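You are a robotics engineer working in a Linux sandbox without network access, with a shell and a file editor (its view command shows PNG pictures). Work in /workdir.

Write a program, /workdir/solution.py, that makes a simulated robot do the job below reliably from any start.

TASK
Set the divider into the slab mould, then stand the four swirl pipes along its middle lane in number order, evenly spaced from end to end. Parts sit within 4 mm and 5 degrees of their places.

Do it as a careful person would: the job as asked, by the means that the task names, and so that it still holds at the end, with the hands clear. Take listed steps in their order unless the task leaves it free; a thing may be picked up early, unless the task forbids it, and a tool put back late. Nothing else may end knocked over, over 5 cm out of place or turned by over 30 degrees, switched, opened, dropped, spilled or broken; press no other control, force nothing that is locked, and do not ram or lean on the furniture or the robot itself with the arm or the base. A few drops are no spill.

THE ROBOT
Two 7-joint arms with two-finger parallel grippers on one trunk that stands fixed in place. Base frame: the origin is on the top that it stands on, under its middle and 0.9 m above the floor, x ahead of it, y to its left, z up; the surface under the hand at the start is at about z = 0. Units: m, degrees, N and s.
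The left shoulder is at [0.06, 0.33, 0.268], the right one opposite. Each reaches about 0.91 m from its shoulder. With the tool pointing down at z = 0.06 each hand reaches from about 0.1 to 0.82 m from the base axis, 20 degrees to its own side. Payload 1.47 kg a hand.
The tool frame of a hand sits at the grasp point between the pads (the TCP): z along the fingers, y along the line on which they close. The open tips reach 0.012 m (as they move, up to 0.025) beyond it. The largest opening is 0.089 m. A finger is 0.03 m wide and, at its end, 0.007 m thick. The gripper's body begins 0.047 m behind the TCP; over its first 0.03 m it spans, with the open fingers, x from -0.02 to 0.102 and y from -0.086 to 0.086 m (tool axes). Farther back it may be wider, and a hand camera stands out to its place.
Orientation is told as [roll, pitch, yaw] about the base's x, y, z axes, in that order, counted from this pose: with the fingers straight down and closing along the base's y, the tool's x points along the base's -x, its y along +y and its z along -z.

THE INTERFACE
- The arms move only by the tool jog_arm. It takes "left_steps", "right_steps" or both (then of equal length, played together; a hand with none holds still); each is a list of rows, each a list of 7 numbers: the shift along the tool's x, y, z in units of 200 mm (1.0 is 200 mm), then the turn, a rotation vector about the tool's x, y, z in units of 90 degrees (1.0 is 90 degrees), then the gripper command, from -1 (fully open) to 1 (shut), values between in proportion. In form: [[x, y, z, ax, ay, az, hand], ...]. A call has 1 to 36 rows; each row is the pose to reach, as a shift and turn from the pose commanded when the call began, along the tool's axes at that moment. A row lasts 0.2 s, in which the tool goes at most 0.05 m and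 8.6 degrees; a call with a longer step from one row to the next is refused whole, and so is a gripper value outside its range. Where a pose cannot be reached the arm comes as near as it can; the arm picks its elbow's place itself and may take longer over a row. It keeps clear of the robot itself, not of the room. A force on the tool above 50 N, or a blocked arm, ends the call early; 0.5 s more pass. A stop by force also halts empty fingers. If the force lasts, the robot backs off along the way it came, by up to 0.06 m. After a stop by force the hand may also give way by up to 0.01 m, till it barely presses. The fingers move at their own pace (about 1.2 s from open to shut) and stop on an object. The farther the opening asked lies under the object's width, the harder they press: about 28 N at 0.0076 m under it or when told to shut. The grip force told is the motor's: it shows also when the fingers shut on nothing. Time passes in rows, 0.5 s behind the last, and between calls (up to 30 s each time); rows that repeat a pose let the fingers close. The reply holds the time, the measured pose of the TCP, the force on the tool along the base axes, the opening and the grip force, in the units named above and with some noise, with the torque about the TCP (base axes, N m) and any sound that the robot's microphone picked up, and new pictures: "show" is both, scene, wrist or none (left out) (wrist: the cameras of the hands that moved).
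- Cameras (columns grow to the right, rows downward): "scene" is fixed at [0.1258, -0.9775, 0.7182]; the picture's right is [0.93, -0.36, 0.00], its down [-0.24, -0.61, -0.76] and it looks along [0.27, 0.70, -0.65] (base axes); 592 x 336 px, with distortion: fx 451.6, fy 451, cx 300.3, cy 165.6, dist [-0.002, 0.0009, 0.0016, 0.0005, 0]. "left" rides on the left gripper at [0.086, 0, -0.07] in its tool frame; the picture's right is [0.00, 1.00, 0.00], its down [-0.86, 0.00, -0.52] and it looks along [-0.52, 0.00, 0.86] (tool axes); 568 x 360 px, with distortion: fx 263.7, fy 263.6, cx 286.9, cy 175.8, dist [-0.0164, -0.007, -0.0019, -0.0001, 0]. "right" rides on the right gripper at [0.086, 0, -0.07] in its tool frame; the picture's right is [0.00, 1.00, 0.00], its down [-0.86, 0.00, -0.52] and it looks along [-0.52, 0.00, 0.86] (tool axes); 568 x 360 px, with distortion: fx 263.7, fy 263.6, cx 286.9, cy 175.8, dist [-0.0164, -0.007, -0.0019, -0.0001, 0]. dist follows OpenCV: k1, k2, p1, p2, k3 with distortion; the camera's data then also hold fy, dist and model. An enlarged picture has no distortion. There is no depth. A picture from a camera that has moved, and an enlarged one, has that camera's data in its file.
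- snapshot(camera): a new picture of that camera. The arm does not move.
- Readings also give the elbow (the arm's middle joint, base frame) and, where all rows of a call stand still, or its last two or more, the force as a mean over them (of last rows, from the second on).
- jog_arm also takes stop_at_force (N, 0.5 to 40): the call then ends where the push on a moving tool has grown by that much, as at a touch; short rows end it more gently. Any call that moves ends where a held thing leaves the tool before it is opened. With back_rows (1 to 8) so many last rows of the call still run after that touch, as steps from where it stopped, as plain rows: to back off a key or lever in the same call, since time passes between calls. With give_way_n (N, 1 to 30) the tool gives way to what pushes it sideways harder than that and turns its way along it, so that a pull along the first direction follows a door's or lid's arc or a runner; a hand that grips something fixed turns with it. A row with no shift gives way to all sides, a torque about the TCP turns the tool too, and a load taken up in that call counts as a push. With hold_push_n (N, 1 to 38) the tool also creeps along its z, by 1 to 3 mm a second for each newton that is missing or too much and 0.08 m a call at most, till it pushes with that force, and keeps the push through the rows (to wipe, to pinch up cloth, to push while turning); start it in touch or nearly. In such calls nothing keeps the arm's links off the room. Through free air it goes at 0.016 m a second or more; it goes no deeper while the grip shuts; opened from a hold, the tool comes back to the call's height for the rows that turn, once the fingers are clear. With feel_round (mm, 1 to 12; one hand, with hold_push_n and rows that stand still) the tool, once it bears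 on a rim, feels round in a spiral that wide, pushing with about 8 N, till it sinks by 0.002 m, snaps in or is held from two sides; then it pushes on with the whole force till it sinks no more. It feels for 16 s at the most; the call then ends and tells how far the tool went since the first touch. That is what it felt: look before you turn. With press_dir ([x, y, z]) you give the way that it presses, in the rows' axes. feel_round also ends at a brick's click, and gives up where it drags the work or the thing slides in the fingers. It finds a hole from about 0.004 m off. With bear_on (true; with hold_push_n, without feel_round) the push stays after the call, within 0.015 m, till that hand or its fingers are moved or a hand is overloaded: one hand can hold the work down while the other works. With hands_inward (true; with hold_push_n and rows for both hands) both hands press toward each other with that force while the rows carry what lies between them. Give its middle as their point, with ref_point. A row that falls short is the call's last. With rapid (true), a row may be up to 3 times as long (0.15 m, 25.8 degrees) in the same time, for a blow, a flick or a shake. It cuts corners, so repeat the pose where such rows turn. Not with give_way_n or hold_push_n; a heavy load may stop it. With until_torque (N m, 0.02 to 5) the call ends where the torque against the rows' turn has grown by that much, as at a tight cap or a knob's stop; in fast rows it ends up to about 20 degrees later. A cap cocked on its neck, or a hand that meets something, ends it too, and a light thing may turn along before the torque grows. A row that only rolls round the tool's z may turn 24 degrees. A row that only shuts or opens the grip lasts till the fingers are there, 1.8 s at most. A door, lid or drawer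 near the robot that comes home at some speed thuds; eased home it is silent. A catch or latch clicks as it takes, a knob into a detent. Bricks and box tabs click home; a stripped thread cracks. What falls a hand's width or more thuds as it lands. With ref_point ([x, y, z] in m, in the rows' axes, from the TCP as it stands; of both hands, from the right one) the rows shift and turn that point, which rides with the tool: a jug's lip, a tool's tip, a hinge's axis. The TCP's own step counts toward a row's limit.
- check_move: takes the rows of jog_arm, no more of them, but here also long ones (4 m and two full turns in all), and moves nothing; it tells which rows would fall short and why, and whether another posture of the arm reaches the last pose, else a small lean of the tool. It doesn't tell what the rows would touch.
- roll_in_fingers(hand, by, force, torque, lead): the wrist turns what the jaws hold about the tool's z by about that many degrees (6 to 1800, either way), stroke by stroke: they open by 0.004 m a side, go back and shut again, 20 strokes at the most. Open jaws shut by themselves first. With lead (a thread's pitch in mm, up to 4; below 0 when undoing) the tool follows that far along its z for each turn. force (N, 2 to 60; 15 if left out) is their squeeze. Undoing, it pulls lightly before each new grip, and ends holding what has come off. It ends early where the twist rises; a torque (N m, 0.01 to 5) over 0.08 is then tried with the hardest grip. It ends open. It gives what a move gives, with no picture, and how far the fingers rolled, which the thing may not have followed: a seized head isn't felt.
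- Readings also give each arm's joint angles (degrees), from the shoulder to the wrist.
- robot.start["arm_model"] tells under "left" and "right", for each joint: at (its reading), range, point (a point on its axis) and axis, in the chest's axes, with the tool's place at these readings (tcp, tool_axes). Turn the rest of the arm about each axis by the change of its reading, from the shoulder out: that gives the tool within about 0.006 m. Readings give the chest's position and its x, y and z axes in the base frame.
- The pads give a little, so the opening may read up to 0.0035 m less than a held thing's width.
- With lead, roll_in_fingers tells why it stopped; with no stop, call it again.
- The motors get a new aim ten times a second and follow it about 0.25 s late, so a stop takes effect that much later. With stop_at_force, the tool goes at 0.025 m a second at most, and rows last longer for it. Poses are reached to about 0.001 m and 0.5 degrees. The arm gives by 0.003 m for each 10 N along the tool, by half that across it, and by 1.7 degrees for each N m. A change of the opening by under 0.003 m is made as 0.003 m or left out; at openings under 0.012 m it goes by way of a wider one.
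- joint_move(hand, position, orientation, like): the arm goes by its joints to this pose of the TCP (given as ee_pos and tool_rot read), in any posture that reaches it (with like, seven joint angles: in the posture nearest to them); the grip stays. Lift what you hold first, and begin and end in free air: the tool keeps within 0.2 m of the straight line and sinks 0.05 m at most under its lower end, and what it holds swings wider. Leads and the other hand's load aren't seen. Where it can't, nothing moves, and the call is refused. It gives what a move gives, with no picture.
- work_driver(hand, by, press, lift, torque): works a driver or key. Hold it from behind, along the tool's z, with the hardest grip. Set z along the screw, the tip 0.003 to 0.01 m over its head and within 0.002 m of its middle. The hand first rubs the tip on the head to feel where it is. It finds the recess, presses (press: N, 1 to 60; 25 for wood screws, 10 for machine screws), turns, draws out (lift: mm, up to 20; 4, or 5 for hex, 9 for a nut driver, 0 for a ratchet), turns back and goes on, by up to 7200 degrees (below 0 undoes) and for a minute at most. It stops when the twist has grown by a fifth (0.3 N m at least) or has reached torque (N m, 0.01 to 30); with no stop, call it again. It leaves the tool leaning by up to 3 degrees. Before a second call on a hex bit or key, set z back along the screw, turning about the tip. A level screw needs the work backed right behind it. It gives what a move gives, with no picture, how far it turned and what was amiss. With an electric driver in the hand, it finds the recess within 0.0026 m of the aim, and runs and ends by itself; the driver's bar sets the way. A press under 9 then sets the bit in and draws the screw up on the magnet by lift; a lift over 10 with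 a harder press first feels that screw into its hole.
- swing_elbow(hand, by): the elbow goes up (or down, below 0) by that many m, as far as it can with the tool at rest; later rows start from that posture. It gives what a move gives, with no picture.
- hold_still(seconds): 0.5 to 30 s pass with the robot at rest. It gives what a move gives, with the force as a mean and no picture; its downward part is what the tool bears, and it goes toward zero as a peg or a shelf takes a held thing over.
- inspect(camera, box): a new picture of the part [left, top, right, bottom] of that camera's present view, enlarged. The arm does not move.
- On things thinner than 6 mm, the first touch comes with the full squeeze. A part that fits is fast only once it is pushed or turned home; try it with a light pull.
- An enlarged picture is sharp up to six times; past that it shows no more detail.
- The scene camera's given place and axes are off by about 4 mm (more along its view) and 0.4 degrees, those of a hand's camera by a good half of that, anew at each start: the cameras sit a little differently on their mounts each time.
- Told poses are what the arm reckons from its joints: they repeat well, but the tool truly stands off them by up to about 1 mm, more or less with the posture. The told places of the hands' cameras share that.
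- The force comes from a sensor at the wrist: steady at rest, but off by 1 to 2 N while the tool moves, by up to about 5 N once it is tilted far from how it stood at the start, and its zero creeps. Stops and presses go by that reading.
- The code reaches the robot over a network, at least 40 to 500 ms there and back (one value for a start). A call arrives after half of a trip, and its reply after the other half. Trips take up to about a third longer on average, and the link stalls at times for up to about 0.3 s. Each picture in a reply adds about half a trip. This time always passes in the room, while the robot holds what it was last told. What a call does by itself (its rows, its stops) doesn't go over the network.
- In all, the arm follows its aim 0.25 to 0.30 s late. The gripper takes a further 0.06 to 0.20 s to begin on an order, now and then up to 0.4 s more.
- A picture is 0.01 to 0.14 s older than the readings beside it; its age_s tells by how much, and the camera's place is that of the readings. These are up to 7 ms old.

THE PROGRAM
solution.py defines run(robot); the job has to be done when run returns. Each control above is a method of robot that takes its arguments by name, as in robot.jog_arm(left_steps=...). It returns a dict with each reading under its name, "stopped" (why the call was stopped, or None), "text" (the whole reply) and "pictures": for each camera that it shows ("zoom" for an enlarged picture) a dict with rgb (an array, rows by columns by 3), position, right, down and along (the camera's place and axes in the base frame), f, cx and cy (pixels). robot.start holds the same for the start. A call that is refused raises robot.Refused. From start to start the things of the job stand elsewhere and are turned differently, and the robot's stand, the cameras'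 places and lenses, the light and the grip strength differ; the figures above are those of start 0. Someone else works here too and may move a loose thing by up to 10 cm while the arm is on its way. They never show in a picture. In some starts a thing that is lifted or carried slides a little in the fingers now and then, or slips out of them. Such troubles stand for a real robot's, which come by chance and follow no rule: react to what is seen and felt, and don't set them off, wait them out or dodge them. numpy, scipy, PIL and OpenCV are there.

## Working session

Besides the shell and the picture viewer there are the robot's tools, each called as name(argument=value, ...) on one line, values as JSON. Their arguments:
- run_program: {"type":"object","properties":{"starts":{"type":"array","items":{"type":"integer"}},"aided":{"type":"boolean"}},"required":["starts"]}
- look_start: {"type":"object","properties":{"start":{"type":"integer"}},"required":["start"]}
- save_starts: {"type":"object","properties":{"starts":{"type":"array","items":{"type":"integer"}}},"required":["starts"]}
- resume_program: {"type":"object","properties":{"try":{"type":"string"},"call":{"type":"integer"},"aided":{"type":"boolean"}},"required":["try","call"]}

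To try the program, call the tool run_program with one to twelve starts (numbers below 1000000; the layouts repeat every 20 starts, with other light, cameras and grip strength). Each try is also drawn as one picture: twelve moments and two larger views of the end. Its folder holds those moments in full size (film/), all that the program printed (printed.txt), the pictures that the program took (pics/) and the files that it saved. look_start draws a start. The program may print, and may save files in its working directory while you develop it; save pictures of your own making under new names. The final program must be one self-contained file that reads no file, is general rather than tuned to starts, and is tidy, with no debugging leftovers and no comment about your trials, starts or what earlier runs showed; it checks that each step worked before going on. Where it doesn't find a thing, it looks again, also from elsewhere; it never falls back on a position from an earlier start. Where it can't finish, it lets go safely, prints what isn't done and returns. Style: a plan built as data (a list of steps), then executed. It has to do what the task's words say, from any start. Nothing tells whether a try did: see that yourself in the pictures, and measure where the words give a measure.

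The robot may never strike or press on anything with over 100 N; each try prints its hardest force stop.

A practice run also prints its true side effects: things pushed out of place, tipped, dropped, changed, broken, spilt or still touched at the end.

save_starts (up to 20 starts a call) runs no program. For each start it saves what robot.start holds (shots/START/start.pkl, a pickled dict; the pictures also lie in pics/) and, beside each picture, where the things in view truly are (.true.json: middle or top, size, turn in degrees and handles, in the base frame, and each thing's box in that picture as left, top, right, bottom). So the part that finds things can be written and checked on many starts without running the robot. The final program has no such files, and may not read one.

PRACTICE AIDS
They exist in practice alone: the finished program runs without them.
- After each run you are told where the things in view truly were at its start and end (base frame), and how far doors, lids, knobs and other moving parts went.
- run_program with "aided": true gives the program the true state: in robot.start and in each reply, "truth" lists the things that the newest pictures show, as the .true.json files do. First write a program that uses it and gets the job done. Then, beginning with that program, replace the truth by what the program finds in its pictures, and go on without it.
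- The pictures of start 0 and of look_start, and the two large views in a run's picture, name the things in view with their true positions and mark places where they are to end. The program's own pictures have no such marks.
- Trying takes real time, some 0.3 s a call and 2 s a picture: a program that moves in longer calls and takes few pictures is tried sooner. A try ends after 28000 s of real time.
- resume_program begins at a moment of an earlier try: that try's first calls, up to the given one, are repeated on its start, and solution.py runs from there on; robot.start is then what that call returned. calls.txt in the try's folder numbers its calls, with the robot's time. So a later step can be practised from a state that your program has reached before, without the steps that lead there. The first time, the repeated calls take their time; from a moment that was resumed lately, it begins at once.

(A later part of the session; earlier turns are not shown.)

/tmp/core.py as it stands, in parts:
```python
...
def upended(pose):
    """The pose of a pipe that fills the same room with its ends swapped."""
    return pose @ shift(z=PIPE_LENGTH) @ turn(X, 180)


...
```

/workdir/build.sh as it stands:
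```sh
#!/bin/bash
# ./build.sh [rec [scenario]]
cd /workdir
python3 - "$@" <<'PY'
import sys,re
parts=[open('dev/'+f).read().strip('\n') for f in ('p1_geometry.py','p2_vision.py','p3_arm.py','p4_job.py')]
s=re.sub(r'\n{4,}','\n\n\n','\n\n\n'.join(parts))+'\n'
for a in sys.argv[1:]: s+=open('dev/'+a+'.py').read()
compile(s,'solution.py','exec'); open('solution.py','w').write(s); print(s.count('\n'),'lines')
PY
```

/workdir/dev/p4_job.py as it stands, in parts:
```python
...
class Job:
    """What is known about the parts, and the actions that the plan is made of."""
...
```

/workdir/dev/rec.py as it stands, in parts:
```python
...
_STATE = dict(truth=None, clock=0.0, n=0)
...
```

run_program(starts=[107,113,114,115,116,117,118,119,120,121,122,123])

```text
start 107: the program ran to its end; ended at 290 s after 214 calls; force stops 0; side effects: none; picture: runs/018_start107/film.png
truly, at the start (base frame, m): mould divider middle [0.472, -0.565, 0.05], turned -90.0 degrees; swirl pipe middle [0.424, -0.382, 0.055], turned -92.0 degrees; swirl pipe middle [0.498, -0.4, 0.055], turned -84.0 degrees; swirl pipe middle [0.559, -0.242, 0.055], turned -61.0 degrees; swirl pipe middle [0.711, -0.373, 0.055], turned -153.0 degrees; spray head middle [0.215, -0.165, 0.149], slid to -0.0 (shut 0.0, open 0.007); silicone spatula middle [0.383, 0.092, 0.108], turned 130.0 degrees; slab mould middle [0.265, -0.45, 0.039], turned -90.0 degrees; alcohol spray middle [0.215, -0.165, 0.067], turned -90.0 degrees; mixing bowl middle [0.355, 0.146, 0.076], turned -41.0 degrees; lye jug middle [0.41, -0.228, 0.068], turned 110.0 degrees; bamboo swirl stick middle [0.26, -0.665, 0.004], turned -2.0 degrees; mould lid middle [0.678, -0.585, 0.016], turned -90.0 degrees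; white work mat middle [0.474, 0.155, 0.001], turned -90.0 degrees
truly, at the end (base frame, m): mould divider middle [0.265, -0.45, 0.061], turned -90.0 degrees; swirl pipe middle [0.267, -0.358, 0.066], turned -91.0 degrees; swirl pipe middle [0.265, -0.419, 0.066], turned -91.0 degrees; swirl pipe middle [0.266, -0.481, 0.066], turned -90.0 degrees; swirl pipe middle [0.266, -0.542, 0.066], turned -89.0 degrees; slab mould middle [0.265, -0.45, 0.039], turned -90.0 degrees; spray head middle [0.215, -0.165, 0.149], slid to -0.0 (shut 0.0, open 0.007); bamboo swirl stick middle [0.26, -0.665, 0.004], turned -2.0 degrees; lye jug middle [0.41, -0.228, 0.068], turned 110.0 degrees; silicone spatula middle [0.383, 0.092, 0.108], turned 130.0 degrees; alcohol spray middle [0.215, -0.165, 0.067], turned -90.0 degrees; mixing bowl middle [0.355, 0.146, 0.076], turned -41.0 degrees; white work mat middle [0.474, 0.155, 0.001], turned -90.0 degrees; cup of gold colourant middle [0.362, 0.473, 0.029], turned -90.0 degrees
truly, parts that move: spray head slides from 0 (shut) to 7 (open) mm: -0 at the start, -0 to -0 on the way, -0 at the end; dial turns from 0 (shut) to 355 (open) degrees: 0 at the start, 0 to 0 on the way, 0 at the end
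Done.
clock 289 cpu 18 calls 214

start 113: the program ran to its end; ended at 379 s after 221 calls; force stops 0; side effects: none; picture: runs/018_start113/film.png
truly, at the start (base frame, m): mould divider middle [0.472, -0.565, 0.05], turned -90.0 degrees; swirl pipe middle [0.421, -0.387, 0.055], turned -131.0 degrees; swirl pipe middle [0.487, -0.362, 0.055], turned -93.0 degrees; swirl pipe middle [0.56, -0.379, 0.055], turned -99.0 degrees; swirl pipe middle [0.573, -0.231, 0.055], turned -53.0 degrees; silicone spatula middle [0.383, 0.092, 0.108], turned 130.0 degrees; spray head middle [0.215, -0.165, 0.149], slid to -0.0 (shut 0.0, open 0.007); mixing bowl middle [0.355, 0.146, 0.076], turned -41.0 degrees; lye jug middle [0.41, -0.228, 0.068], turned 110.0 degrees; alcohol spray middle [0.215, -0.165, 0.067], turned -90.0 degrees; slab mould middle [0.265, -0.45, 0.039], turned -90.0 degrees; white work mat middle [0.475, 0.155, 0.001], turned -91.0 degrees; bamboo swirl stick middle [0.26, -0.665, 0.004], turned -2.0 degrees; fragrance jar middle [0.622, 0.19, 0.046], turned -78.0 degrees; jar lid middle [0.65, -0.235, 0.007], turned -90.0 degrees
truly, at the end (base frame, m): mould divider middle [0.266, -0.45, 0.061], turned -90.0 degrees; swirl pipe middle [0.266, -0.358, 0.066], turned -90.0 degrees; swirl pipe middle [0.265, -0.419, 0.066], turned -90.0 degrees; swirl pipe middle [0.265, -0.48, 0.066], turned -91.0 degrees; swirl pipe middle [0.265, -0.542, 0.066], turned -92.0 degrees; slab mould middle [0.265, -0.45, 0.039], turned -90.0 degrees; spray head middle [0.215, -0.165, 0.149], slid to -0.0 (shut 0.0, open 0.007); bamboo swirl stick middle [0.26, -0.665, 0.004], turned -2.0 degrees; lye jug middle [0.41, -0.228, 0.068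], turned 110.0 degrees; silicone spatula middle [0.383, 0.092, 0.108], turned 130.0 degrees; alcohol spray middle [0.215, -0.165, 0.067], turned -90.0 degrees; mixing bowl middle [0.355, 0.146, 0.076], turned -41.0 degrees; white work mat middle [0.475, 0.155, 0.001], turned -91.0 degrees
truly, parts that move: spray head slides from 0 (shut) to 7 (open) mm: -0 at the start, -0 to -0 on the way, -0 at the end; dial turns from 0 (shut) to 355 (open) degrees: 0 at the start, 0 to 0 on the way, 0 at the end
Done.
clock 378 cpu 19 calls 221

start 114: the program ran to its end; ended at 402 s after 270 calls; force stops 0; side effects: none; picture: runs/018_start114/film.png
truly, at the start (base frame, m): mould divider middle [0.472, -0.565, 0.05], turned -90.0 degrees; swirl pipe middle [0.419, -0.371, 0.055], turned -92.0 degrees; swirl pipe middle [0.505, -0.388, 0.055], turned -92.0 degrees; swirl pipe middle [0.542, -0.244, 0.055], turned 91.0 degrees; swirl pipe middle [0.665, -0.376, 0.055], turned 90.0 degrees; silicone spatula middle [0.383, 0.092, 0.108], turned 130.0 degrees; slab mould middle [0.265, -0.45, 0.039], turned -90.0 degrees; spray head middle [0.215, -0.165, 0.149], slid to -0.0 (shut 0.0, open 0.007); mixing bowl middle [0.355, 0.146, 0.076], turned -41.0 degrees; lye jug middle [0.41, -0.228, 0.068], turned 110.0 degrees; bamboo swirl stick middle [0.26, -0.665, 0.004], turned -2.0 degrees; white work mat middle [0.475, 0.155, 0.001], turned -91.0 degrees; fragrance jar middle [0.622, 0.19, 0.046], turned -78.0 degrees; alcohol spray middle [0.215, -0.165, 0.067], turned -90.0 degrees; mould lid middle [0.678, -0.585, 0.016], turned -90.0 degrees
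truly, at the end (base frame, m): mould divider middle [0.265, -0.451, 0.061], turned -90.0 degrees; swirl pipe middle [0.265, -0.358, 0.066], turned -90.0 degrees; swirl pipe middle [0.266, -0.42, 0.066], turned -91.0 degrees; swirl pipe middle [0.265, -0.481, 0.066], turned -112.0 degrees; swirl pipe middle [0.265, -0.544, 0.066], turned -91.0 degrees; slab mould middle [0.265, -0.45, 0.039], turned -90.0 degrees; bamboo swirl stick middle [0.26, -0.665, 0.004], turned -2.0 degrees; silicone spatula middle [0.383, 0.092, 0.108], turned 130.0 degrees; lye jug middle [0.41, -0.228, 0.068], turned 110.0 degrees; alcohol spray middle [0.215, -0.165, 0.067], turned -90.0 degrees; mixing bowl middle [0.355, 0.146, 0.076], turned -41.0 degrees; white work mat middle [0.475, 0.155, 0.001], turned -91.0 degrees; gold-taped pouring jug middle [0.23, 0.486, 0.058], turned -12.0 degrees
truly, parts that move: spray head slides from 0 (shut) to 7 (open) mm: -0 at the start, -0 to -0 on the way, -0 at the end; dial turns from 0 (shut) to 355 (open) degrees: 0 at the start, 0 to 0 on the way, 0 at the end
stand pipe 4 in the middle lane: it slipped out of the fingers
Done.
clock 402 cpu 21 calls 270

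start 115: the program ran to its end; ended at 326 s after 211 calls; force stops 0; side effects: none; picture: runs/018_start115/film.png
truly, at the start (base frame, m): mould divider middle [0.472, -0.565, 0.05], turned -90.0 degrees; swirl pipe middle [0.42, -0.386, 0.055], turned -88.0 degrees; swirl pipe middle [0.48, -0.382, 0.055], turned -90.0 degrees; swirl pipe middle [0.548, -0.353, 0.055], turned -56.0 degrees; swirl pipe middle [0.633, -0.337, 0.055], turned 174.0 degrees; silicone spatula middle [0.383, 0.092, 0.108], turned 130.0 degrees; spray head middle [0.215, -0.165, 0.149], slid to -0.0 (shut 0.0, open 0.007); lye jug middle [0.41, -0.228, 0.068], turned 110.0 degrees; mixing bowl middle [0.355, 0.146, 0.076], turned -41.0 degrees; alcohol spray middle [0.215, -0.165, 0.067], turned -90.0 degrees; slab mould middle [0.265, -0.45, 0.039], turned -90.0 degrees; white work mat middle [0.474, 0.155, 0.001], turned -90.0 degrees; fragrance jar middle [0.622, 0.19, 0.046], turned -78.0 degrees; jar lid middle [0.65, -0.235, 0.007], turned -90.0 degrees
truly, at the end (base frame, m): mould divider middle [0.265, -0.45, 0.061], turned -90.0 degrees; swirl pipe middle [0.266, -0.358, 0.066], turned -51.0 degrees; swirl pipe middle [0.266, -0.419, 0.066], turned -92.0 degrees; swirl pipe middle [0.266, -0.48, 0.066], turned -91.0 degrees; swirl pipe middle [0.265, -0.541, 0.066], turned -90.0 degrees; slab mould middle [0.265, -0.45, 0.039], turned -90.0 degrees; spray head middle [0.215, -0.165, 0.149], slid to -0.0 (shut 0.0, open 0.007); bamboo swirl stick middle [0.26, -0.665, 0.004], turned -2.0 degrees; lye jug middle [0.41, -0.228, 0.068], turned 110.0 degrees; silicone spatula middle [0.383, 0.092, 0.108], turned 130.0 degrees; alcohol spray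 middle [0.215, -0.165, 0.067], turned -90.0 degrees; mixing bowl middle [0.355, 0.146, 0.076], turned -41.0 degrees; white work mat middle [0.474, 0.155, 0.001], turned -90.0 degrees; cup of gold colourant middle [0.362, 0.473, 0.029], turned -90.0 degrees; gold-taped pouring jug middle [0.23, 0.486, 0.058], turned -12.0 degrees
truly, parts that move: spray head slides from 0 (shut) to 7 (open) mm: -0 at the start, -0 to -0 on the way, -0 at the end; dial turns from 0 (shut) to 355 (open) degrees: 0 at the start, 0 to 0 on the way, 0 at the end
Done.
clock 325 cpu 19 calls 211

start 116: the program ran to its end; ended at 286 s after 211 calls; force stops 0; side effects: none; picture: runs/018_start116/film.png
truly, at the start (base frame, m): mould divider middle [0.472, -0.565, 0.05], turned -90.0 degrees; swirl pipe middle [0.424, -0.374, 0.055], turned -101.0 degrees; swirl pipe middle [0.487, -0.362, 0.055], turned -93.0 degrees; swirl pipe middle [0.555, -0.259, 0.055], turned -112.0 degrees; swirl pipe middle [0.559, -0.357, 0.055], turned -93.0 degrees; spray head middle [0.215, -0.165, 0.149], slid to -0.0 (shut 0.0, open 0.007); silicone spatula middle [0.383, 0.092, 0.108], turned 130.0 degrees; alcohol spray middle [0.215, -0.165, 0.067], turned -90.0 degrees; mixing bowl middle [0.355, 0.146, 0.076], turned -41.0 degrees; lye jug middle [0.41, -0.228, 0.068], turned 110.0 degrees; slab mould middle [0.265, -0.45, 0.039], turned -90.0 degrees; bamboo swirl stick middle [0.26, -0.665, 0.004], turned -2.0 degrees; mould lid middle [0.678, -0.585, 0.016], turned -90.0 degrees; white work mat middle [0.475, 0.155, 0.001], turned -91.0 degrees
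truly, at the end (base frame, m): mould divider middle [0.266, -0.45, 0.061], turned -90.0 degrees; swirl pipe middle [0.266, -0.358, 0.066], turned -90.0 degrees; swirl pipe middle [0.266, -0.419, 0.066], turned -90.0 degrees; swirl pipe middle [0.266, -0.481, 0.066], turned -90.0 degrees; swirl pipe middle [0.265, -0.542, 0.066], turned -91.0 degrees; slab mould middle [0.265, -0.45, 0.039], turned -90.0 degrees; spray head middle [0.215, -0.165, 0.149], slid to -0.0 (shut 0.0, open 0.007); bamboo swirl stick middle [0.26, -0.665, 0.004], turned -2.0 degrees; lye jug middle [0.41, -0.228, 0.068], turned 110.0 degrees; silicone spatula middle [0.383, 0.092, 0.108], turned 130.0 degrees; alcohol spray middle [0.215, -0.165, 0.067], turned -90.0 degrees; mixing bowl middle [0.355, 0.146, 0.076], turned -41.0 degrees; white work mat middle [0.475, 0.155, 0.001], turned -91.0 degrees; cup of gold colourant middle [0.362, 0.473, 0.029], turned -90.0 degrees; gold-taped pouring jug middle [0.23, 0.486, 0.058], turned -12.0 degrees
truly, parts that move: spray head slides from 0 (shut) to 7 (open) mm: -0 at the start, -0 to -0 on the way, -0 at the end; dial turns from 0 (shut) to 355 (open) degrees: 0 at the start, 0 to 0 on the way, 0 at the end
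Done.
clock 285 cpu 20 calls 211

start 117: the program ran to its end; ended at 357 s after 226 calls; force stops 0; side effects: none; picture: runs/018_start117/film.png
truly, at the start (base frame, m): mould divider middle [0.472, -0.565, 0.05], turned -90.0 degrees; swirl pipe middle [0.414, -0.389, 0.055], turned -116.0 degrees; swirl pipe middle [0.484, -0.369, 0.055], turned -113.0 degrees; swirl pipe middle [0.558, -0.348, 0.055], turned -108.0 degrees; swirl pipe middle [0.66, -0.345, 0.055], turned -162.0 degrees; silicone spatula middle [0.383, 0.092, 0.108], turned 130.0 degrees; lye jug middle [0.41, -0.228, 0.068], turned 110.0 degrees; mixing bowl middle [0.355, 0.146, 0.076], turned -41.0 degrees; spray head middle [0.215, -0.165, 0.149], slid to -0.0 (shut 0.0, open 0.007); white work mat middle [0.475, 0.155, 0.001], turned -91.0 degrees; alcohol spray middle [0.215, -0.165, 0.067], turned -90.0 degrees; fragrance jar middle [0.622, 0.19, 0.046], turned -78.0 degrees; slab mould middle [0.265, -0.45, 0.039], turned -90.0 degrees; jar lid middle [0.65, -0.235, 0.007], turned -90.0 degrees; dial middle [0.735, -0.245, 0.048], turned to 0.0 degrees (shut 0.0, open 355.0); kitchen timer middle [0.735, -0.245, 0.017], turned -80.0 degrees
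truly, at the end (base frame, m): mould divider middle [0.265, -0.45, 0.061], turned -90.0 degrees; swirl pipe middle [0.265, -0.359, 0.066], turned -91.0 degrees; swirl pipe middle [0.265, -0.42, 0.066], turned -90.0 degrees; swirl pipe middle [0.265, -0.481, 0.066], turned -90.0 degrees; swirl pipe middle [0.265, -0.541, 0.066], turned -91.0 degrees; slab mould middle [0.265, -0.45, 0.039], turned -90.0 degrees; spray head middle [0.215, -0.165, 0.149], slid to -0.0 (shut 0.0, open 0.007); bamboo swirl stick middle [0.26, -0.665, 0.004], turned -2.0 degrees; lye jug middle [0.41, -0.228, 0.068], turned 110.0 degrees; silicone spatula middle [0.383, 0.092, 0.108], turned 130.0 degrees; alcohol spray middle [0.215, -0.165, 0.067], turned -90.0 degrees; mixing bowl middle [0.355, 0.146, 0.076], turned -41.0 degrees; white work mat middle [0.475, 0.155, 0.001], turned -91.0 degrees
truly, parts that move: spray head slides from 0 (shut) to 7 (open) mm: -0 at the start, -0 to -0 on the way, -0 at the end; dial turns from 0 (shut) to 355 (open) degrees: 0 at the start, 0 to 0 on the way, 0 at the end
Done.
clock 356 cpu 20 calls 226

start 118: the program ran to its end; ended at 527 s after 312 calls; force stops 0; side effects: none; picture: runs/018_start118/film.png
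truly, at the start (base frame, m): mould divider middle [0.472, -0.565, 0.05], turned -90.0 degrees; swirl pipe middle [0.44, -0.372, 0.055], turned -102.0 degrees; swirl pipe middle [0.569, -0.377, 0.055], turned -16.0 degrees; swirl pipe middle [0.566, -0.19, 0.055], turned -88.0 degrees; swirl pipe middle [0.727, -0.362, 0.055], turned 25.0 degrees; silicone spatula middle [0.383, 0.092, 0.108], turned 130.0 degrees; spray head middle [0.215, -0.165, 0.149], slid to -0.0 (shut 0.0, open 0.007); slab mould middle [0.265, -0.45, 0.039], turned -90.0 degrees; mixing bowl middle [0.355, 0.146, 0.076], turned -41.0 degrees; lye jug middle [0.41, -0.228, 0.068], turned 110.0 degrees; alcohol spray middle [0.215, -0.165, 0.067], turned -90.0 degrees; bamboo swirl stick middle [0.26, -0.665, 0.004], turned -2.0 degrees; white work mat middle [0.475, 0.155, 0.001], turned -91.0 degrees; mould lid middle [0.678, -0.585, 0.016], turned -90.0 degrees; fragrance jar middle [0.622, 0.19, 0.046], turned -78.0 degrees
truly, at the end (base frame, m): mould divider middle [0.266, -0.451, 0.061], turned -90.0 degrees; swirl pipe middle [0.266, -0.357, 0.066], turned -90.0 degrees; swirl pipe middle [0.265, -0.419, 0.066], turned -90.0 degrees; swirl pipe middle [0.266, -0.481, 0.066], turned -92.0 degrees; swirl pipe middle [0.266, -0.543, 0.066], turned -92.0 degrees; slab mould middle [0.265, -0.45, 0.039], turned -90.0 degrees; spray head middle [0.215, -0.165, 0.149], slid to -0.0 (shut 0.0, open 0.007); bamboo swirl stick middle [0.26, -0.665, 0.004], turned -2.0 degrees; lye jug middle [0.41, -0.228, 0.068], turned 110.0 degrees; silicone spatula middle [0.383, 0.092, 0.108], turned 130.0 degrees; alcohol spray middle [0.215, -0.165, 0.067], turned -90.0 degrees; mixing bowl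 middle [0.355, 0.146, 0.076], turned -41.0 degrees; white work mat middle [0.475, 0.155, 0.001], turned -91.0 degrees
truly, parts that move: spray head slides from 0 (shut) to 7 (open) mm: -0 at the start, -0 to -0 on the way, -0 at the end; dial turns from 0 (shut) to 355 (open) degrees: 0 at the start, 0 to 0 on the way, 0 at the end
stand pipe 1 in the middle lane: it slipped out of the fingers
stand pipe 3 in the middle lane: it slipped out of the fingers
Done.
clock 526 cpu 26 calls 312

start 119: the program ran to its end; ended at 290 s after 216 calls; force stops 0; side effects: none; picture: runs/018_start119/film.png
truly, at the start (base frame, m): mould divider middle [0.472, -0.565, 0.05], turned -90.0 degrees; swirl pipe middle [0.3, -0.245, 0.055], turned -63.0 degrees; swirl pipe middle [0.434, -0.372, 0.055], turned -79.0 degrees; swirl pipe middle [0.522, -0.396, 0.055], turned -108.0 degrees; swirl pipe middle [0.578, -0.28, 0.055], turned -1.0 degrees; silicone spatula middle [0.383, 0.092, 0.108], turned 130.0 degrees; mixing bowl middle [0.355, 0.146, 0.076], turned -41.0 degrees; lye jug middle [0.41, -0.228, 0.068], turned 110.0 degrees; spray head middle [0.215, -0.165, 0.149], slid to -0.0 (shut 0.0, open 0.007); slab mould middle [0.265, -0.45, 0.039], turned -90.0 degrees; white work mat middle [0.474, 0.155, 0.001], turned -90.0 degrees; fragrance jar middle [0.622, 0.19, 0.046], turned -78.0 degrees; alcohol spray middle [0.215, -0.165, 0.067], turned -90.0 degrees; jar lid middle [0.65, -0.235, 0.007], turned -90.0 degrees; bamboo swirl stick middle [0.26, -0.665, 0.004], turned -2.0 degrees; dial middle [0.735, -0.245, 0.048], turned to 0.0 degrees (shut 0.0, open 355.0)
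truly, at the end (base frame, m): mould divider middle [0.266, -0.451, 0.061], turned -90.0 degrees; swirl pipe middle [0.266, -0.358, 0.066], turned -145.0 degrees; swirl pipe middle [0.266, -0.419, 0.066], turned -91.0 degrees; swirl pipe middle [0.266, -0.48, 0.066], turned -91.0 degrees; swirl pipe middle [0.265, -0.543, 0.066], turned -91.0 degrees; slab mould middle [0.265, -0.45, 0.039], turned -90.0 degrees; spray head middle [0.215, -0.165, 0.149], slid to -0.0 (shut 0.0, open 0.007); bamboo swirl stick middle [0.26, -0.665, 0.004], turned -2.0 degrees; lye jug middle [0.41, -0.228, 0.068], turned 110.0 degrees; silicone spatula middle [0.383, 0.092, 0.108], turned 130.0 degrees; alcohol spray middle [0.215, -0.165, 0.067], turned -90.0 degrees; mixing bowl middle [0.355, 0.146, 0.076], turned -41.0 degrees; white work mat middle [0.474, 0.155, 0.001], turned -90.0 degrees
truly, parts that move: spray head slides from 0 (shut) to 7 (open) mm: -0 at the start, -0 to -0 on the way, -0 at the end; dial turns from 0 (shut) to 355 (open) degrees: 0 at the start, 0 to 0 on the way, 0 at the end
Done.
clock 290 cpu 20 calls 216

start 120: the program ran to its end; ended at 305 s after 224 calls; force stops 0; side effects: none; picture: runs/018_start120/film.png
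truly, at the start (base frame, m): mould divider middle [0.472, -0.565, 0.05], turned -90.0 degrees; swirl pipe middle [0.415, -0.376, 0.055], turned -95.0 degrees; swirl pipe middle [0.48, -0.392, 0.055], turned -102.0 degrees; swirl pipe middle [0.589, -0.328, 0.055], turned -61.0 degrees; swirl pipe middle [0.675, -0.355, 0.055], turned 36.0 degrees; silicone spatula middle [0.383, 0.092, 0.108], turned 130.0 degrees; lye jug middle [0.41, -0.228, 0.068], turned 110.0 degrees; mixing bowl middle [0.355, 0.146, 0.076], turned -41.0 degrees; spray head middle [0.215, -0.165, 0.149], slid to -0.0 (shut 0.0, open 0.007); white work mat middle [0.474, 0.155, 0.001], turned -90.0 degrees; slab mould middle [0.265, -0.45, 0.039], turned -90.0 degrees; fragrance jar middle [0.622, 0.19, 0.046], turned -78.0 degrees; alcohol spray middle [0.215, -0.165, 0.067], turned -90.0 degrees; jar lid middle [0.65, -0.235, 0.007], turned -90.0 degrees; bamboo swirl stick middle [0.26, -0.665, 0.004], turned -2.0 degrees; dial middle [0.735, -0.245, 0.048], turned to 0.0 degrees (shut 0.0, open 355.0)
truly, at the end (base frame, m): mould divider middle [0.266, -0.449, 0.061], turned -90.0 degrees; swirl pipe middle [0.266, -0.357, 0.066], turned -90.0 degrees; swirl pipe middle [0.267, -0.419, 0.066], turned -91.0 degrees; swirl pipe middle [0.266, -0.48, 0.066], turned -92.0 degrees; swirl pipe middle [0.266, -0.542, 0.066], turned -90.0 degrees; slab mould middle [0.265, -0.45, 0.039], turned -90.0 degrees; spray head middle [0.215, -0.165, 0.149], slid to -0.0 (shut 0.0, open 0.007); bamboo swirl stick middle [0.26, -0.665, 0.004], turned -2.0 degrees; lye jug middle [0.41, -0.228, 0.068], turned 110.0 degrees; silicone spatula middle [0.383, 0.092, 0.108], turned 130.0 degrees;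 alcohol spray middle [0.215, -0.165, 0.067], turned -90.0 degrees; mixing bowl middle [0.355, 0.146, 0.076], turned -41.0 degrees; white work mat middle [0.474, 0.155, 0.001], turned -90.0 degrees
truly, parts that move: spray head slides from 0 (shut) to 7 (open) mm: -0 at the start, -0 to -0 on the way, -0 at the end; dial turns from 0 (shut) to 355 (open) degrees: 0 at the start, 0 to 0 on the way, 0 at the end
Done.
clock 304 cpu 19 calls 224

start 121: the program ran to its end; ended at 280 s after 215 calls; force stops 0; side effects: none; picture: runs/018_start121/film.png
truly, at the start (base frame, m): mould divider middle [0.522, -0.565, 0.05], turned -90.0 degrees; swirl pipe middle [0.471, -0.38, 0.055], turned -96.0 degrees; swirl pipe middle [0.534, -0.389, 0.055], turned -100.0 degrees; swirl pipe middle [0.597, -0.302, 0.055], turned -87.0 degrees; swirl pipe middle [0.666, -0.304, 0.055], turned 74.0 degrees; silicone spatula middle [0.433, 0.092, 0.108], turned 130.0 degrees; spray head middle [0.265, -0.165, 0.149], slid to -0.0 (shut 0.0, open 0.007); mixing bowl middle [0.405, 0.146, 0.076], turned -41.0 degrees; alcohol spray middle [0.265, -0.165, 0.067], turned -90.0 degrees; slab mould middle [0.315, -0.45, 0.039], turned -90.0 degrees; lye jug middle [0.46, -0.228, 0.068], turned 110.0 degrees; white work mat middle [0.525, 0.155, 0.001], turned -91.0 degrees; bamboo swirl stick middle [0.31, -0.665, 0.004], turned -2.0 degrees
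truly, at the end (base frame, m): mould divider middle [0.316, -0.45, 0.061], turned -90.0 degrees; swirl pipe middle [0.316, -0.358, 0.066], turned -91.0 degrees; swirl pipe middle [0.316, -0.419, 0.066], turned -90.0 degrees; swirl pipe middle [0.316, -0.481, 0.066], turned -90.0 degrees; swirl pipe middle [0.315, -0.543, 0.066], turned -91.0 degrees; slab mould middle [0.315, -0.45, 0.039], turned -90.0 degrees; spray head middle [0.265, -0.165, 0.149], slid to -0.0 (shut 0.0, open 0.007); bamboo swirl stick middle [0.31, -0.665, 0.004], turned -2.0 degrees; lye jug middle [0.46, -0.228, 0.068], turned 110.0 degrees; silicone spatula middle [0.433, 0.092, 0.108], turned 130.0 degrees; alcohol spray middle [0.265, -0.165, 0.067], turned -90.0 degrees; mixing bowl middle [0.405, 0.146, 0.076], turned -41.0 degrees; white work mat middle [0.525, 0.155, 0.001], turned -91.0 degrees
truly, parts that move: spray head slides from 0 (shut) to 7 (open) mm: -0 at the start, -0 to -0 on the way, -0 at the end; dial turns from 0 (shut) to 355 (open) degrees: 0 at the start, 0 to 0 on the way, 0 at the end
Done.
clock 279 cpu 18 calls 215

start 122: the program ran to its end; ended at 283 s after 217 calls; force stops 0; side effects: none; picture: runs/018_start122/film.png
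truly, at the start (base frame, m): mould divider middle [0.472, -0.565, 0.05], turned -90.0 degrees; swirl pipe middle [0.419, -0.369, 0.055], turned -112.0 degrees; swirl pipe middle [0.487, -0.362, 0.055], turned -93.0 degrees; swirl pipe middle [0.55, -0.246, 0.055], turned -114.0 degrees; swirl pipe middle [0.619, -0.388, 0.055], turned -81.0 degrees; spray head middle [0.215, -0.165, 0.149], slid to -0.0 (shut 0.0, open 0.007); silicone spatula middle [0.383, 0.092, 0.108], turned 130.0 degrees; alcohol spray middle [0.215, -0.165, 0.067], turned -90.0 degrees; bamboo swirl stick middle [0.26, -0.665, 0.004], turned -2.0 degrees; mixing bowl middle [0.355, 0.146, 0.076], turned -41.0 degrees; lye jug middle [0.41, -0.228, 0.068], turned 110.0 degrees; slab mould middle [0.265, -0.45, 0.039], turned -90.0 degrees; white work mat middle [0.475, 0.155, 0.001], turned -91.0 degrees
truly, at the end (base frame, m): mould divider middle [0.266, -0.45, 0.061], turned -90.0 degrees; swirl pipe middle [0.265, -0.358, 0.066], turned -91.0 degrees; swirl pipe middle [0.266, -0.419, 0.066], turned -91.0 degrees; swirl pipe middle [0.265, -0.48, 0.066], turned -91.0 degrees; swirl pipe middle [0.267, -0.543, 0.066], turned -90.0 degrees; slab mould middle [0.265, -0.45, 0.039], turned -90.0 degrees; spray head middle [0.215, -0.165, 0.149], slid to -0.0 (shut 0.0, open 0.007); bamboo swirl stick middle [0.26, -0.665, 0.004], turned -2.0 degrees; lye jug middle [0.41, -0.228, 0.068], turned 110.0 degrees; silicone spatula middle [0.383, 0.092, 0.108], turned 130.0 degrees; alcohol spray middle [0.215, -0.165, 0.067], turned -90.0 degrees; mixing bowl middle [0.355, 0.146, 0.076], turned -41.0 degrees; white work mat middle [0.475, 0.155, 0.001], turned -91.0 degrees; cup of gold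 colourant middle [0.362, 0.473, 0.029], turned -90.0 degrees
truly, parts that move: spray head slides from 0 (shut) to 7 (open) mm: -0 at the start, -0 to -0 on the way, -0 at the end; dial turns from 0 (shut) to 355 (open) degrees: 0 at the start, 0 to 0 on the way, 0 at the end
Done.
clock 283 cpu 22 calls 217

start 123: the program ran to its end; ended at 330 s after 229 calls; force stops 0; side effects: none; picture: runs/018_start123/film.png
truly, at the start (base frame, m): mould divider middle [0.472, -0.615, 0.05], turned -90.0 degrees; swirl pipe middle [0.415, -0.422, 0.055], turned -69.0 degrees; swirl pipe middle [0.51, -0.443, 0.055], turned -89.0 degrees; swirl pipe middle [0.553, -0.362, 0.055], turned -165.0 degrees; swirl pipe middle [0.576, -0.287, 0.055], turned -20.0 degrees; silicone spatula middle [0.383, 0.042, 0.108], turned 130.0 degrees; spray head middle [0.215, -0.215, 0.149], slid to -0.0 (shut 0.0, open 0.007); mixing bowl middle [0.355, 0.096, 0.076], turned -41.0 degrees; slab mould middle [0.265, -0.5, 0.039], turned -90.0 degrees; lye jug middle [0.41, -0.278, 0.068], turned 110.0 degrees; alcohol spray middle [0.215, -0.215, 0.067], turned -90.0 degrees; white work mat middle [0.475, 0.105, 0.001], turned -91.0 degrees; bamboo swirl stick middle [0.26, -0.715, 0.004], turned -2.0 degrees; fragrance jar middle [0.622, 0.14, 0.046], turned -78.0 degrees; mould lid middle [0.678, -0.635, 0.016], turned -90.0 degrees; jar lid middle [0.65, -0.285, 0.007], turned -90.0 degrees
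truly, at the end (base frame, m): mould divider middle [0.265, -0.5, 0.061], turned -90.0 degrees; swirl pipe middle [0.266, -0.409, 0.066], turned -91.0 degrees; swirl pipe middle [0.265, -0.47, 0.066], turned -90.0 degrees; swirl pipe middle [0.265, -0.53, 0.066], turned -91.0 degrees; swirl pipe middle [0.265, -0.592, 0.066], turned -90.0 degrees; slab mould middle [0.265, -0.5, 0.039], turned -90.0 degrees; spray head middle [0.215, -0.215, 0.149], slid to -0.0 (shut 0.0, open 0.007); bamboo swirl stick middle [0.26, -0.715, 0.004], turned -2.0 degrees; lye jug middle [0.41, -0.278, 0.068], turned 110.0 degrees; alcohol spray middle [0.215, -0.215, 0.067], turned -90.0 degrees; silicone spatula middle [0.383, 0.042, 0.108], turned 130.0 degrees; mixing bowl middle [0.355, 0.096, 0.076], turned -41.0 degrees; white work mat middle [0.475, 0.105, 0.001], turned -91.0 degrees
truly, parts that move: spray head slides from 0 (shut) to 7 (open) mm: -0 at the start, -0 to -0 on the way, -0 at the end; dial turns from 0 (shut) to 355 (open) degrees: 0 at the start, 0 to 0 on the way, 0 at the end
Done.
clock 329 cpu 19 calls 229
```

```bash
cd /workdir && grep -h "left the tool" runs/01[23]*/trace.txt runs/017*/trace.txt runs/018*/trace.txt | grep STOP | sed 's/.*comm[a-z]* *\[/[/' | cut -d']' -f1 | tr '\n' ';'; echo; grep -n "Dropped" dev/p*.py; cat > dev/flip.py <<'E'


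# ---- development scenario: take the wrong end for the top once, and force tilted grasps
_stand_up = Job.stand_up
def _wrong(self, pipe):
    if pipe.lying and not _STATE.get('flipped'):
        _STATE['flipped'] = True; pipe.pose = upended(pipe.pose); print('FLIPPED')
    return _stand_up(self, pipe)
Job.stand_up = _wrong
_best = Job.best
def _tilted(self, part, options, tool_for):
    if options and isinstance(options[0], tuple) and part.number in (1, 3):
        options = options[len(options) // 2:]
    return _best(self, part, options, tool_for)
Job.best = _tilted
E
./build.sh rec drop flip
```

```text
[ 66   89.6;[159  225.9;[179  260.1;[ 28   54.1;[ 28   52.3;[0.5968, -0.3025, 0.1593;[0.6069, -0.3421, 0.265;[0.4203, -0.3876, 0.1626;[0.5593, -0.3792, 0.1667;[0.4719, -0.5662, 0.1572;[0.4189, -0.3709, 0.1623;[0.505, -0.3887, 0.1577;[0.4667, -0.6308, 0.1845;[0.4876, -0.3977, 0.1745;[0.6633, -0.3603, 0.1767;[0.5215, -0.5653, 0.1542;[0.4244, -0.405, 0.2863;[0.6653, -0.3041, 0.2679;[0.6917, -0.396, 0.1664;[0.4674, -0.4732, 0.268;[0.2695, -0.4192, 0.1874;[0.2709, -0.4173, 0.1675;[0.3488, -0.2991, 0.1655;[0.6154, -0.2602, 0.1736;[0.6653, -0.3765, 0.2309;[0.4386, -0.3723, 0.1685;[0.5652, -0.1911, 0.1775;
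dev/p3_arm.py:7:class Dropped(Setback):
dev/p3_arm.py:64:            raise Dropped("it slipped out of the fingers")
1260 lines
```

run_program(starts=[25,26,27], aided=true)

```text
start 25: the program ran to its end; ended at 474 s after 311 calls; force stops 0; side effects: none; picture: runs/019_start25/film.png
truly, at the start (base frame, m): mould divider middle [0.472, -0.565, 0.05], turned -90.0 degrees; swirl pipe middle [0.414, -0.391, 0.055], turned -83.0 degrees; swirl pipe middle [0.538, -0.384, 0.055], turned -89.0 degrees; swirl pipe middle [0.558, -0.294, 0.055], turned 83.0 degrees; swirl pipe middle [0.709, -0.376, 0.055], turned 3.0 degrees; slab mould middle [0.265, -0.45, 0.039], turned -90.0 degrees; silicone spatula middle [0.383, 0.092, 0.108], turned 130.0 degrees; lye jug middle [0.41, -0.228, 0.068], turned 110.0 degrees; spray head middle [0.215, -0.165, 0.149], slid to -0.0 (shut 0.0, open 0.007); alcohol spray middle [0.215, -0.165, 0.067], turned -90.0 degrees; mixing bowl middle [0.355, 0.146, 0.076], turned -41.0 degrees; bamboo swirl stick middle [0.26, -0.665, 0.004], turned -2.0 degrees; jar lid middle [0.65, -0.235, 0.007], turned -90.0 degrees; white work mat middle [0.474, 0.155, 0.001], turned -90.0 degrees; dial middle [0.735, -0.245, 0.048], turned to 0.0 degrees (shut 0.0, open 355.0); fragrance jar middle [0.622, 0.19, 0.046], turned -78.0 degrees
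truly, at the end (base frame, m): mould divider middle [0.263, -0.45, 0.061], turned -90.0 degrees; swirl pipe middle [0.266, -0.358, 0.066], turned -91.0 degrees; swirl pipe middle [0.264, -0.419, 0.066], turned -91.0 degrees; swirl pipe middle [0.264, -0.48, 0.066], turned -10.0 degrees; swirl pipe middle [0.264, -0.543, 0.066], turned -91.0 degrees; slab mould middle [0.265, -0.45, 0.039], turned -90.0 degrees; spray head middle [0.215, -0.165, 0.149], slid to -0.0 (shut 0.0, open 0.007); bamboo swirl stick middle [0.26, -0.665, 0.004], turned -2.0 degrees; silicone spatula middle [0.383, 0.092, 0.108], turned 130.0 degrees; lye jug middle [0.41, -0.228, 0.068], turned 110.0 degrees; alcohol spray middle [0.215, -0.165, 0.067], turned -90.0 degrees; mixing bowl middle [0.355, 0.146, 0.076], turned -41.0 degrees; white work mat middle [0.474, 0.155, 0.001], turned -90.0 degrees
truly, parts that move: spray head slides from 0 (shut) to 7 (open) mm: -0 at the start, -0 to -0 on the way, -0 at the end; dial turns from 0 (shut) to 355 (open) degrees: 0 at the start, 0 to 0 on the way, 0 at the end
topple: TOPPLED 3
stand pipe 3 in the middle lane: it stands beside its place
Done.
clock 474 cpu 23 calls 311

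start 26: the program ran to its end; ended at 1341 s after 715 calls; force stops 0; side effects: none; picture: runs/019_start26/film.png
truly, at the start (base frame, m): mould divider middle [0.522, -0.565, 0.05], turned -90.0 degrees; swirl pipe middle [0.468, -0.382, 0.055], turned -105.0 degrees; swirl pipe middle [0.537, -0.362, 0.055], turned -93.0 degrees; swirl pipe middle [0.612, -0.298, 0.055], turned -97.0 degrees; swirl pipe middle [0.704, -0.38, 0.055], turned 129.0 degrees; silicone spatula middle [0.433, 0.092, 0.108], turned 130.0 degrees; spray head middle [0.265, -0.165, 0.149], slid to -0.0 (shut 0.0, open 0.007); mixing bowl middle [0.405, 0.146, 0.076], turned -41.0 degrees; lye jug middle [0.46, -0.228, 0.068], turned 110.0 degrees; slab mould middle [0.315, -0.45, 0.039], turned -90.0 degrees; alcohol spray middle [0.265, -0.165, 0.067], turned -90.0 degrees; white work mat middle [0.524, 0.155, 0.001], turned -90.0 degrees; bamboo swirl stick middle [0.31, -0.665, 0.004], turned -2.0 degrees; fragrance jar middle [0.672, 0.19, 0.046], turned -78.0 degrees
truly, at the end (base frame, m): mould divider middle [0.315, -0.449, 0.061], turned -90.0 degrees; swirl pipe middle [0.527, -0.259, 0.021], turned 144.0 degrees; swirl pipe middle [0.315, -0.418, 0.066], turned -90.0 degrees; swirl pipe middle [0.317, -0.479, 0.066], turned -90.0 degrees; swirl pipe middle [0.315, -0.542, 0.066], turned -89.0 degrees; slab mould middle [0.315, -0.45, 0.039], turned -90.0 degrees; spray head middle [0.265, -0.165, 0.149], slid to -0.0 (shut 0.0, open 0.007); lye jug middle [0.46, -0.228, 0.068], turned 110.0 degrees; bamboo swirl stick middle [0.31, -0.665, 0.004], turned -2.0 degrees; silicone spatula middle [0.433, 0.092, 0.108], turned 130.0 degrees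; alcohol spray middle [0.265, -0.165, 0.067], turned -90.0 degrees; mixing bowl middle [0.405, 0.146, 0.076], turned -41.0 degrees; white work mat middle [0.524, 0.155, 0.001], turned -90.0 degrees
truly, parts that move: spray head slides from 0 (shut) to 7 (open) mm: -0 at the start, -0 to -0 on the way, -0 at the end; dial turns from 0 (shut) to 355 (open) degrees: 0 at the start, 0 to 0 on the way, 0 at the end
topple: TOPPLED 1
FLIPPED
stand pipe 1 in the middle lane: the hand has no room at the pipe
stand pipe 1 in the middle lane: the hand has no room at the pipe
stand pipe 1 in the middle lane: the hand has no room at the pipe
stand pipe 1 in the middle lane: the hand has no room at the pipe
stand pipe 1 in the middle lane: the hand has no room at the pipe
stand pipe 1 in the middle lane: the hand has no room at the pipe
stand pipe 1 in the middle lane: the hand has no room at the pipe
stand pipe 1 in the middle lane: the hand has no room at the pipe
stand pipe 1 in the middle lane: the hand has no room at the pipe
stand pipe 1 in the middle lane: the hand has no room at the pipe
stand pipe 1 in the middle lane: the hand has no room at the pipe
stand pipe 1 in the middle lane: the hand has no room at the pipe
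stand pipe 1 in the middle lane: the hand has no room at the pipe
stand pipe 1 in the middle lane: the hand has no room at the pipe
stand pipe 1 in the middle lane: the hand has no room at the pipe
stand pipe 1 in the middle lane: the hand has no room at the pipe
stand pipe 1 in the middle lane: the hand has no room at the pipe
stand pipe 1 in the middle lane: the hand has no room at the pipe
stand pipe 1 in the middle lane: the hand has no room at the pipe
stand pipe 1 in the middle lane: the hand has no room at the pipe
Not done: stand pipe 1 in the middle lane
clock 1341 cpu 80 calls 715

start 27: the program ran to its end; ended at 891 s after 555 calls; force stops 0; side effects: none; picture: runs/019_start27/film.png
truly, at the start (base frame, m): mould divider middle [0.472, -0.565, 0.05], turned -90.0 degrees; swirl pipe middle [0.424, -0.382, 0.055], turned -92.0 degrees; swirl pipe middle [0.498, -0.4, 0.055], turned -84.0 degrees; swirl pipe middle [0.559, -0.242, 0.055], turned -61.0 degrees; swirl pipe middle [0.711, -0.373, 0.055], turned -153.0 degrees; silicone spatula middle [0.383, 0.092, 0.108], turned 130.0 degrees; slab mould middle [0.265, -0.45, 0.039], turned -90.0 degrees; lye jug middle [0.41, -0.228, 0.068], turned 110.0 degrees; mixing bowl middle [0.355, 0.146, 0.076], turned -41.0 degrees; white work mat middle [0.474, 0.155, 0.001], turned -90.0 degrees; bamboo swirl stick middle [0.26, -0.665, 0.004], turned -2.0 degrees; fragrance jar middle [0.622, 0.19, 0.046], turned -78.0 degrees; mould lid middle [0.678, -0.585, 0.016], turned -90.0 degrees; jar lid middle [0.65, -0.235, 0.007], turned -90.0 degrees; dial middle [0.735, -0.245, 0.048], turned to 0.0 degrees (shut 0.0, open 355.0); kitchen timer middle [0.735, -0.245, 0.017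], turned -80.0 degrees
truly, at the end (base frame, m): mould divider middle [0.266, -0.449, 0.061], turned -90.0 degrees; swirl pipe middle [0.477, -0.345, 0.021], turned -60.0 degrees; swirl pipe middle [0.266, -0.419, 0.066], turned -91.0 degrees; swirl pipe middle [0.265, -0.48, 0.066], turned -90.0 degrees; swirl pipe middle [0.266, -0.541, 0.066], turned -90.0 degrees; slab mould middle [0.265, -0.45, 0.039], turned -90.0 degrees; spray head middle [0.215, -0.165, 0.149], slid to -0.0 (shut 0.0, open 0.007); lye jug middle [0.41, -0.228, 0.068], turned 110.0 degrees; bamboo swirl stick middle [0.26, -0.665, 0.004], turned -2.0 degrees; silicone spatula middle [0.383, 0.092, 0.108], turned 130.0 degrees; alcohol spray middle [0.215, -0.165, 0.067], turned -90.0 degrees; mixing bowl middle [0.355, 0.146, 0.076], turned -41.0 degrees; white work mat middle [0.474, 0.155, 0.001], turned -90.0 degrees
truly, parts that move: dial turns from 0 (shut) to 355 (open) degrees: 0 at the start, 0 to 0 on the way, 0 at the end; spray head slides from 0 (shut) to 7 (open) mm: -0 at the start, -0 to -0 on the way, -0 at the end
topple: TOPPLED 1
FLIPPED
stand pipe 1 in the middle lane: the hand has no room at the pipe
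stand pipe 1 in the middle lane: the hand has no room at the pipe
stand pipe 1 in the middle lane: the hand has no room at the pipe
stand pipe 1 in the middle lane: the hand has no room at the pipe
stand pipe 1 in the middle lane: the hand has no room at the pipe
stand pipe 1 in the middle lane: the hand has no room at the pipe
stand pipe 1 in the middle lane: the hand has no room at the pipe
stand pipe 1 in the middle lane: the hand has no room at the pipe
stand pipe 1 in the middle lane: the hand has no room at the pipe
stand pipe 1 in the middle lane: the hand has no room at the pipe
stand pipe 1 in the middle lane: the hand has no room at the pipe
stand pipe 1 in the middle lane: the hand has no room at the pipe
stand pipe 1 in the middle lane: the hand has no room at the pipe
stand pipe 1 in the middle lane: the hand has no room at the pipe
stand pipe 1 in the middle lane: the hand has no room at the pipe
stand pipe 1 in the middle lane: the hand has no room at the pipe
stand pipe 1 in the middle lane: the hand has no room at the pipe
stand pipe 1 in the middle lane: the hand has no room at the pipe
stand pipe 1 in the middle lane: the hand has no room at the pipe
stand pipe 1 in the middle lane: the hand has no room at the pipe
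Not done: stand pipe 1 in the middle lane
clock 890 cpu 74 calls 555
```

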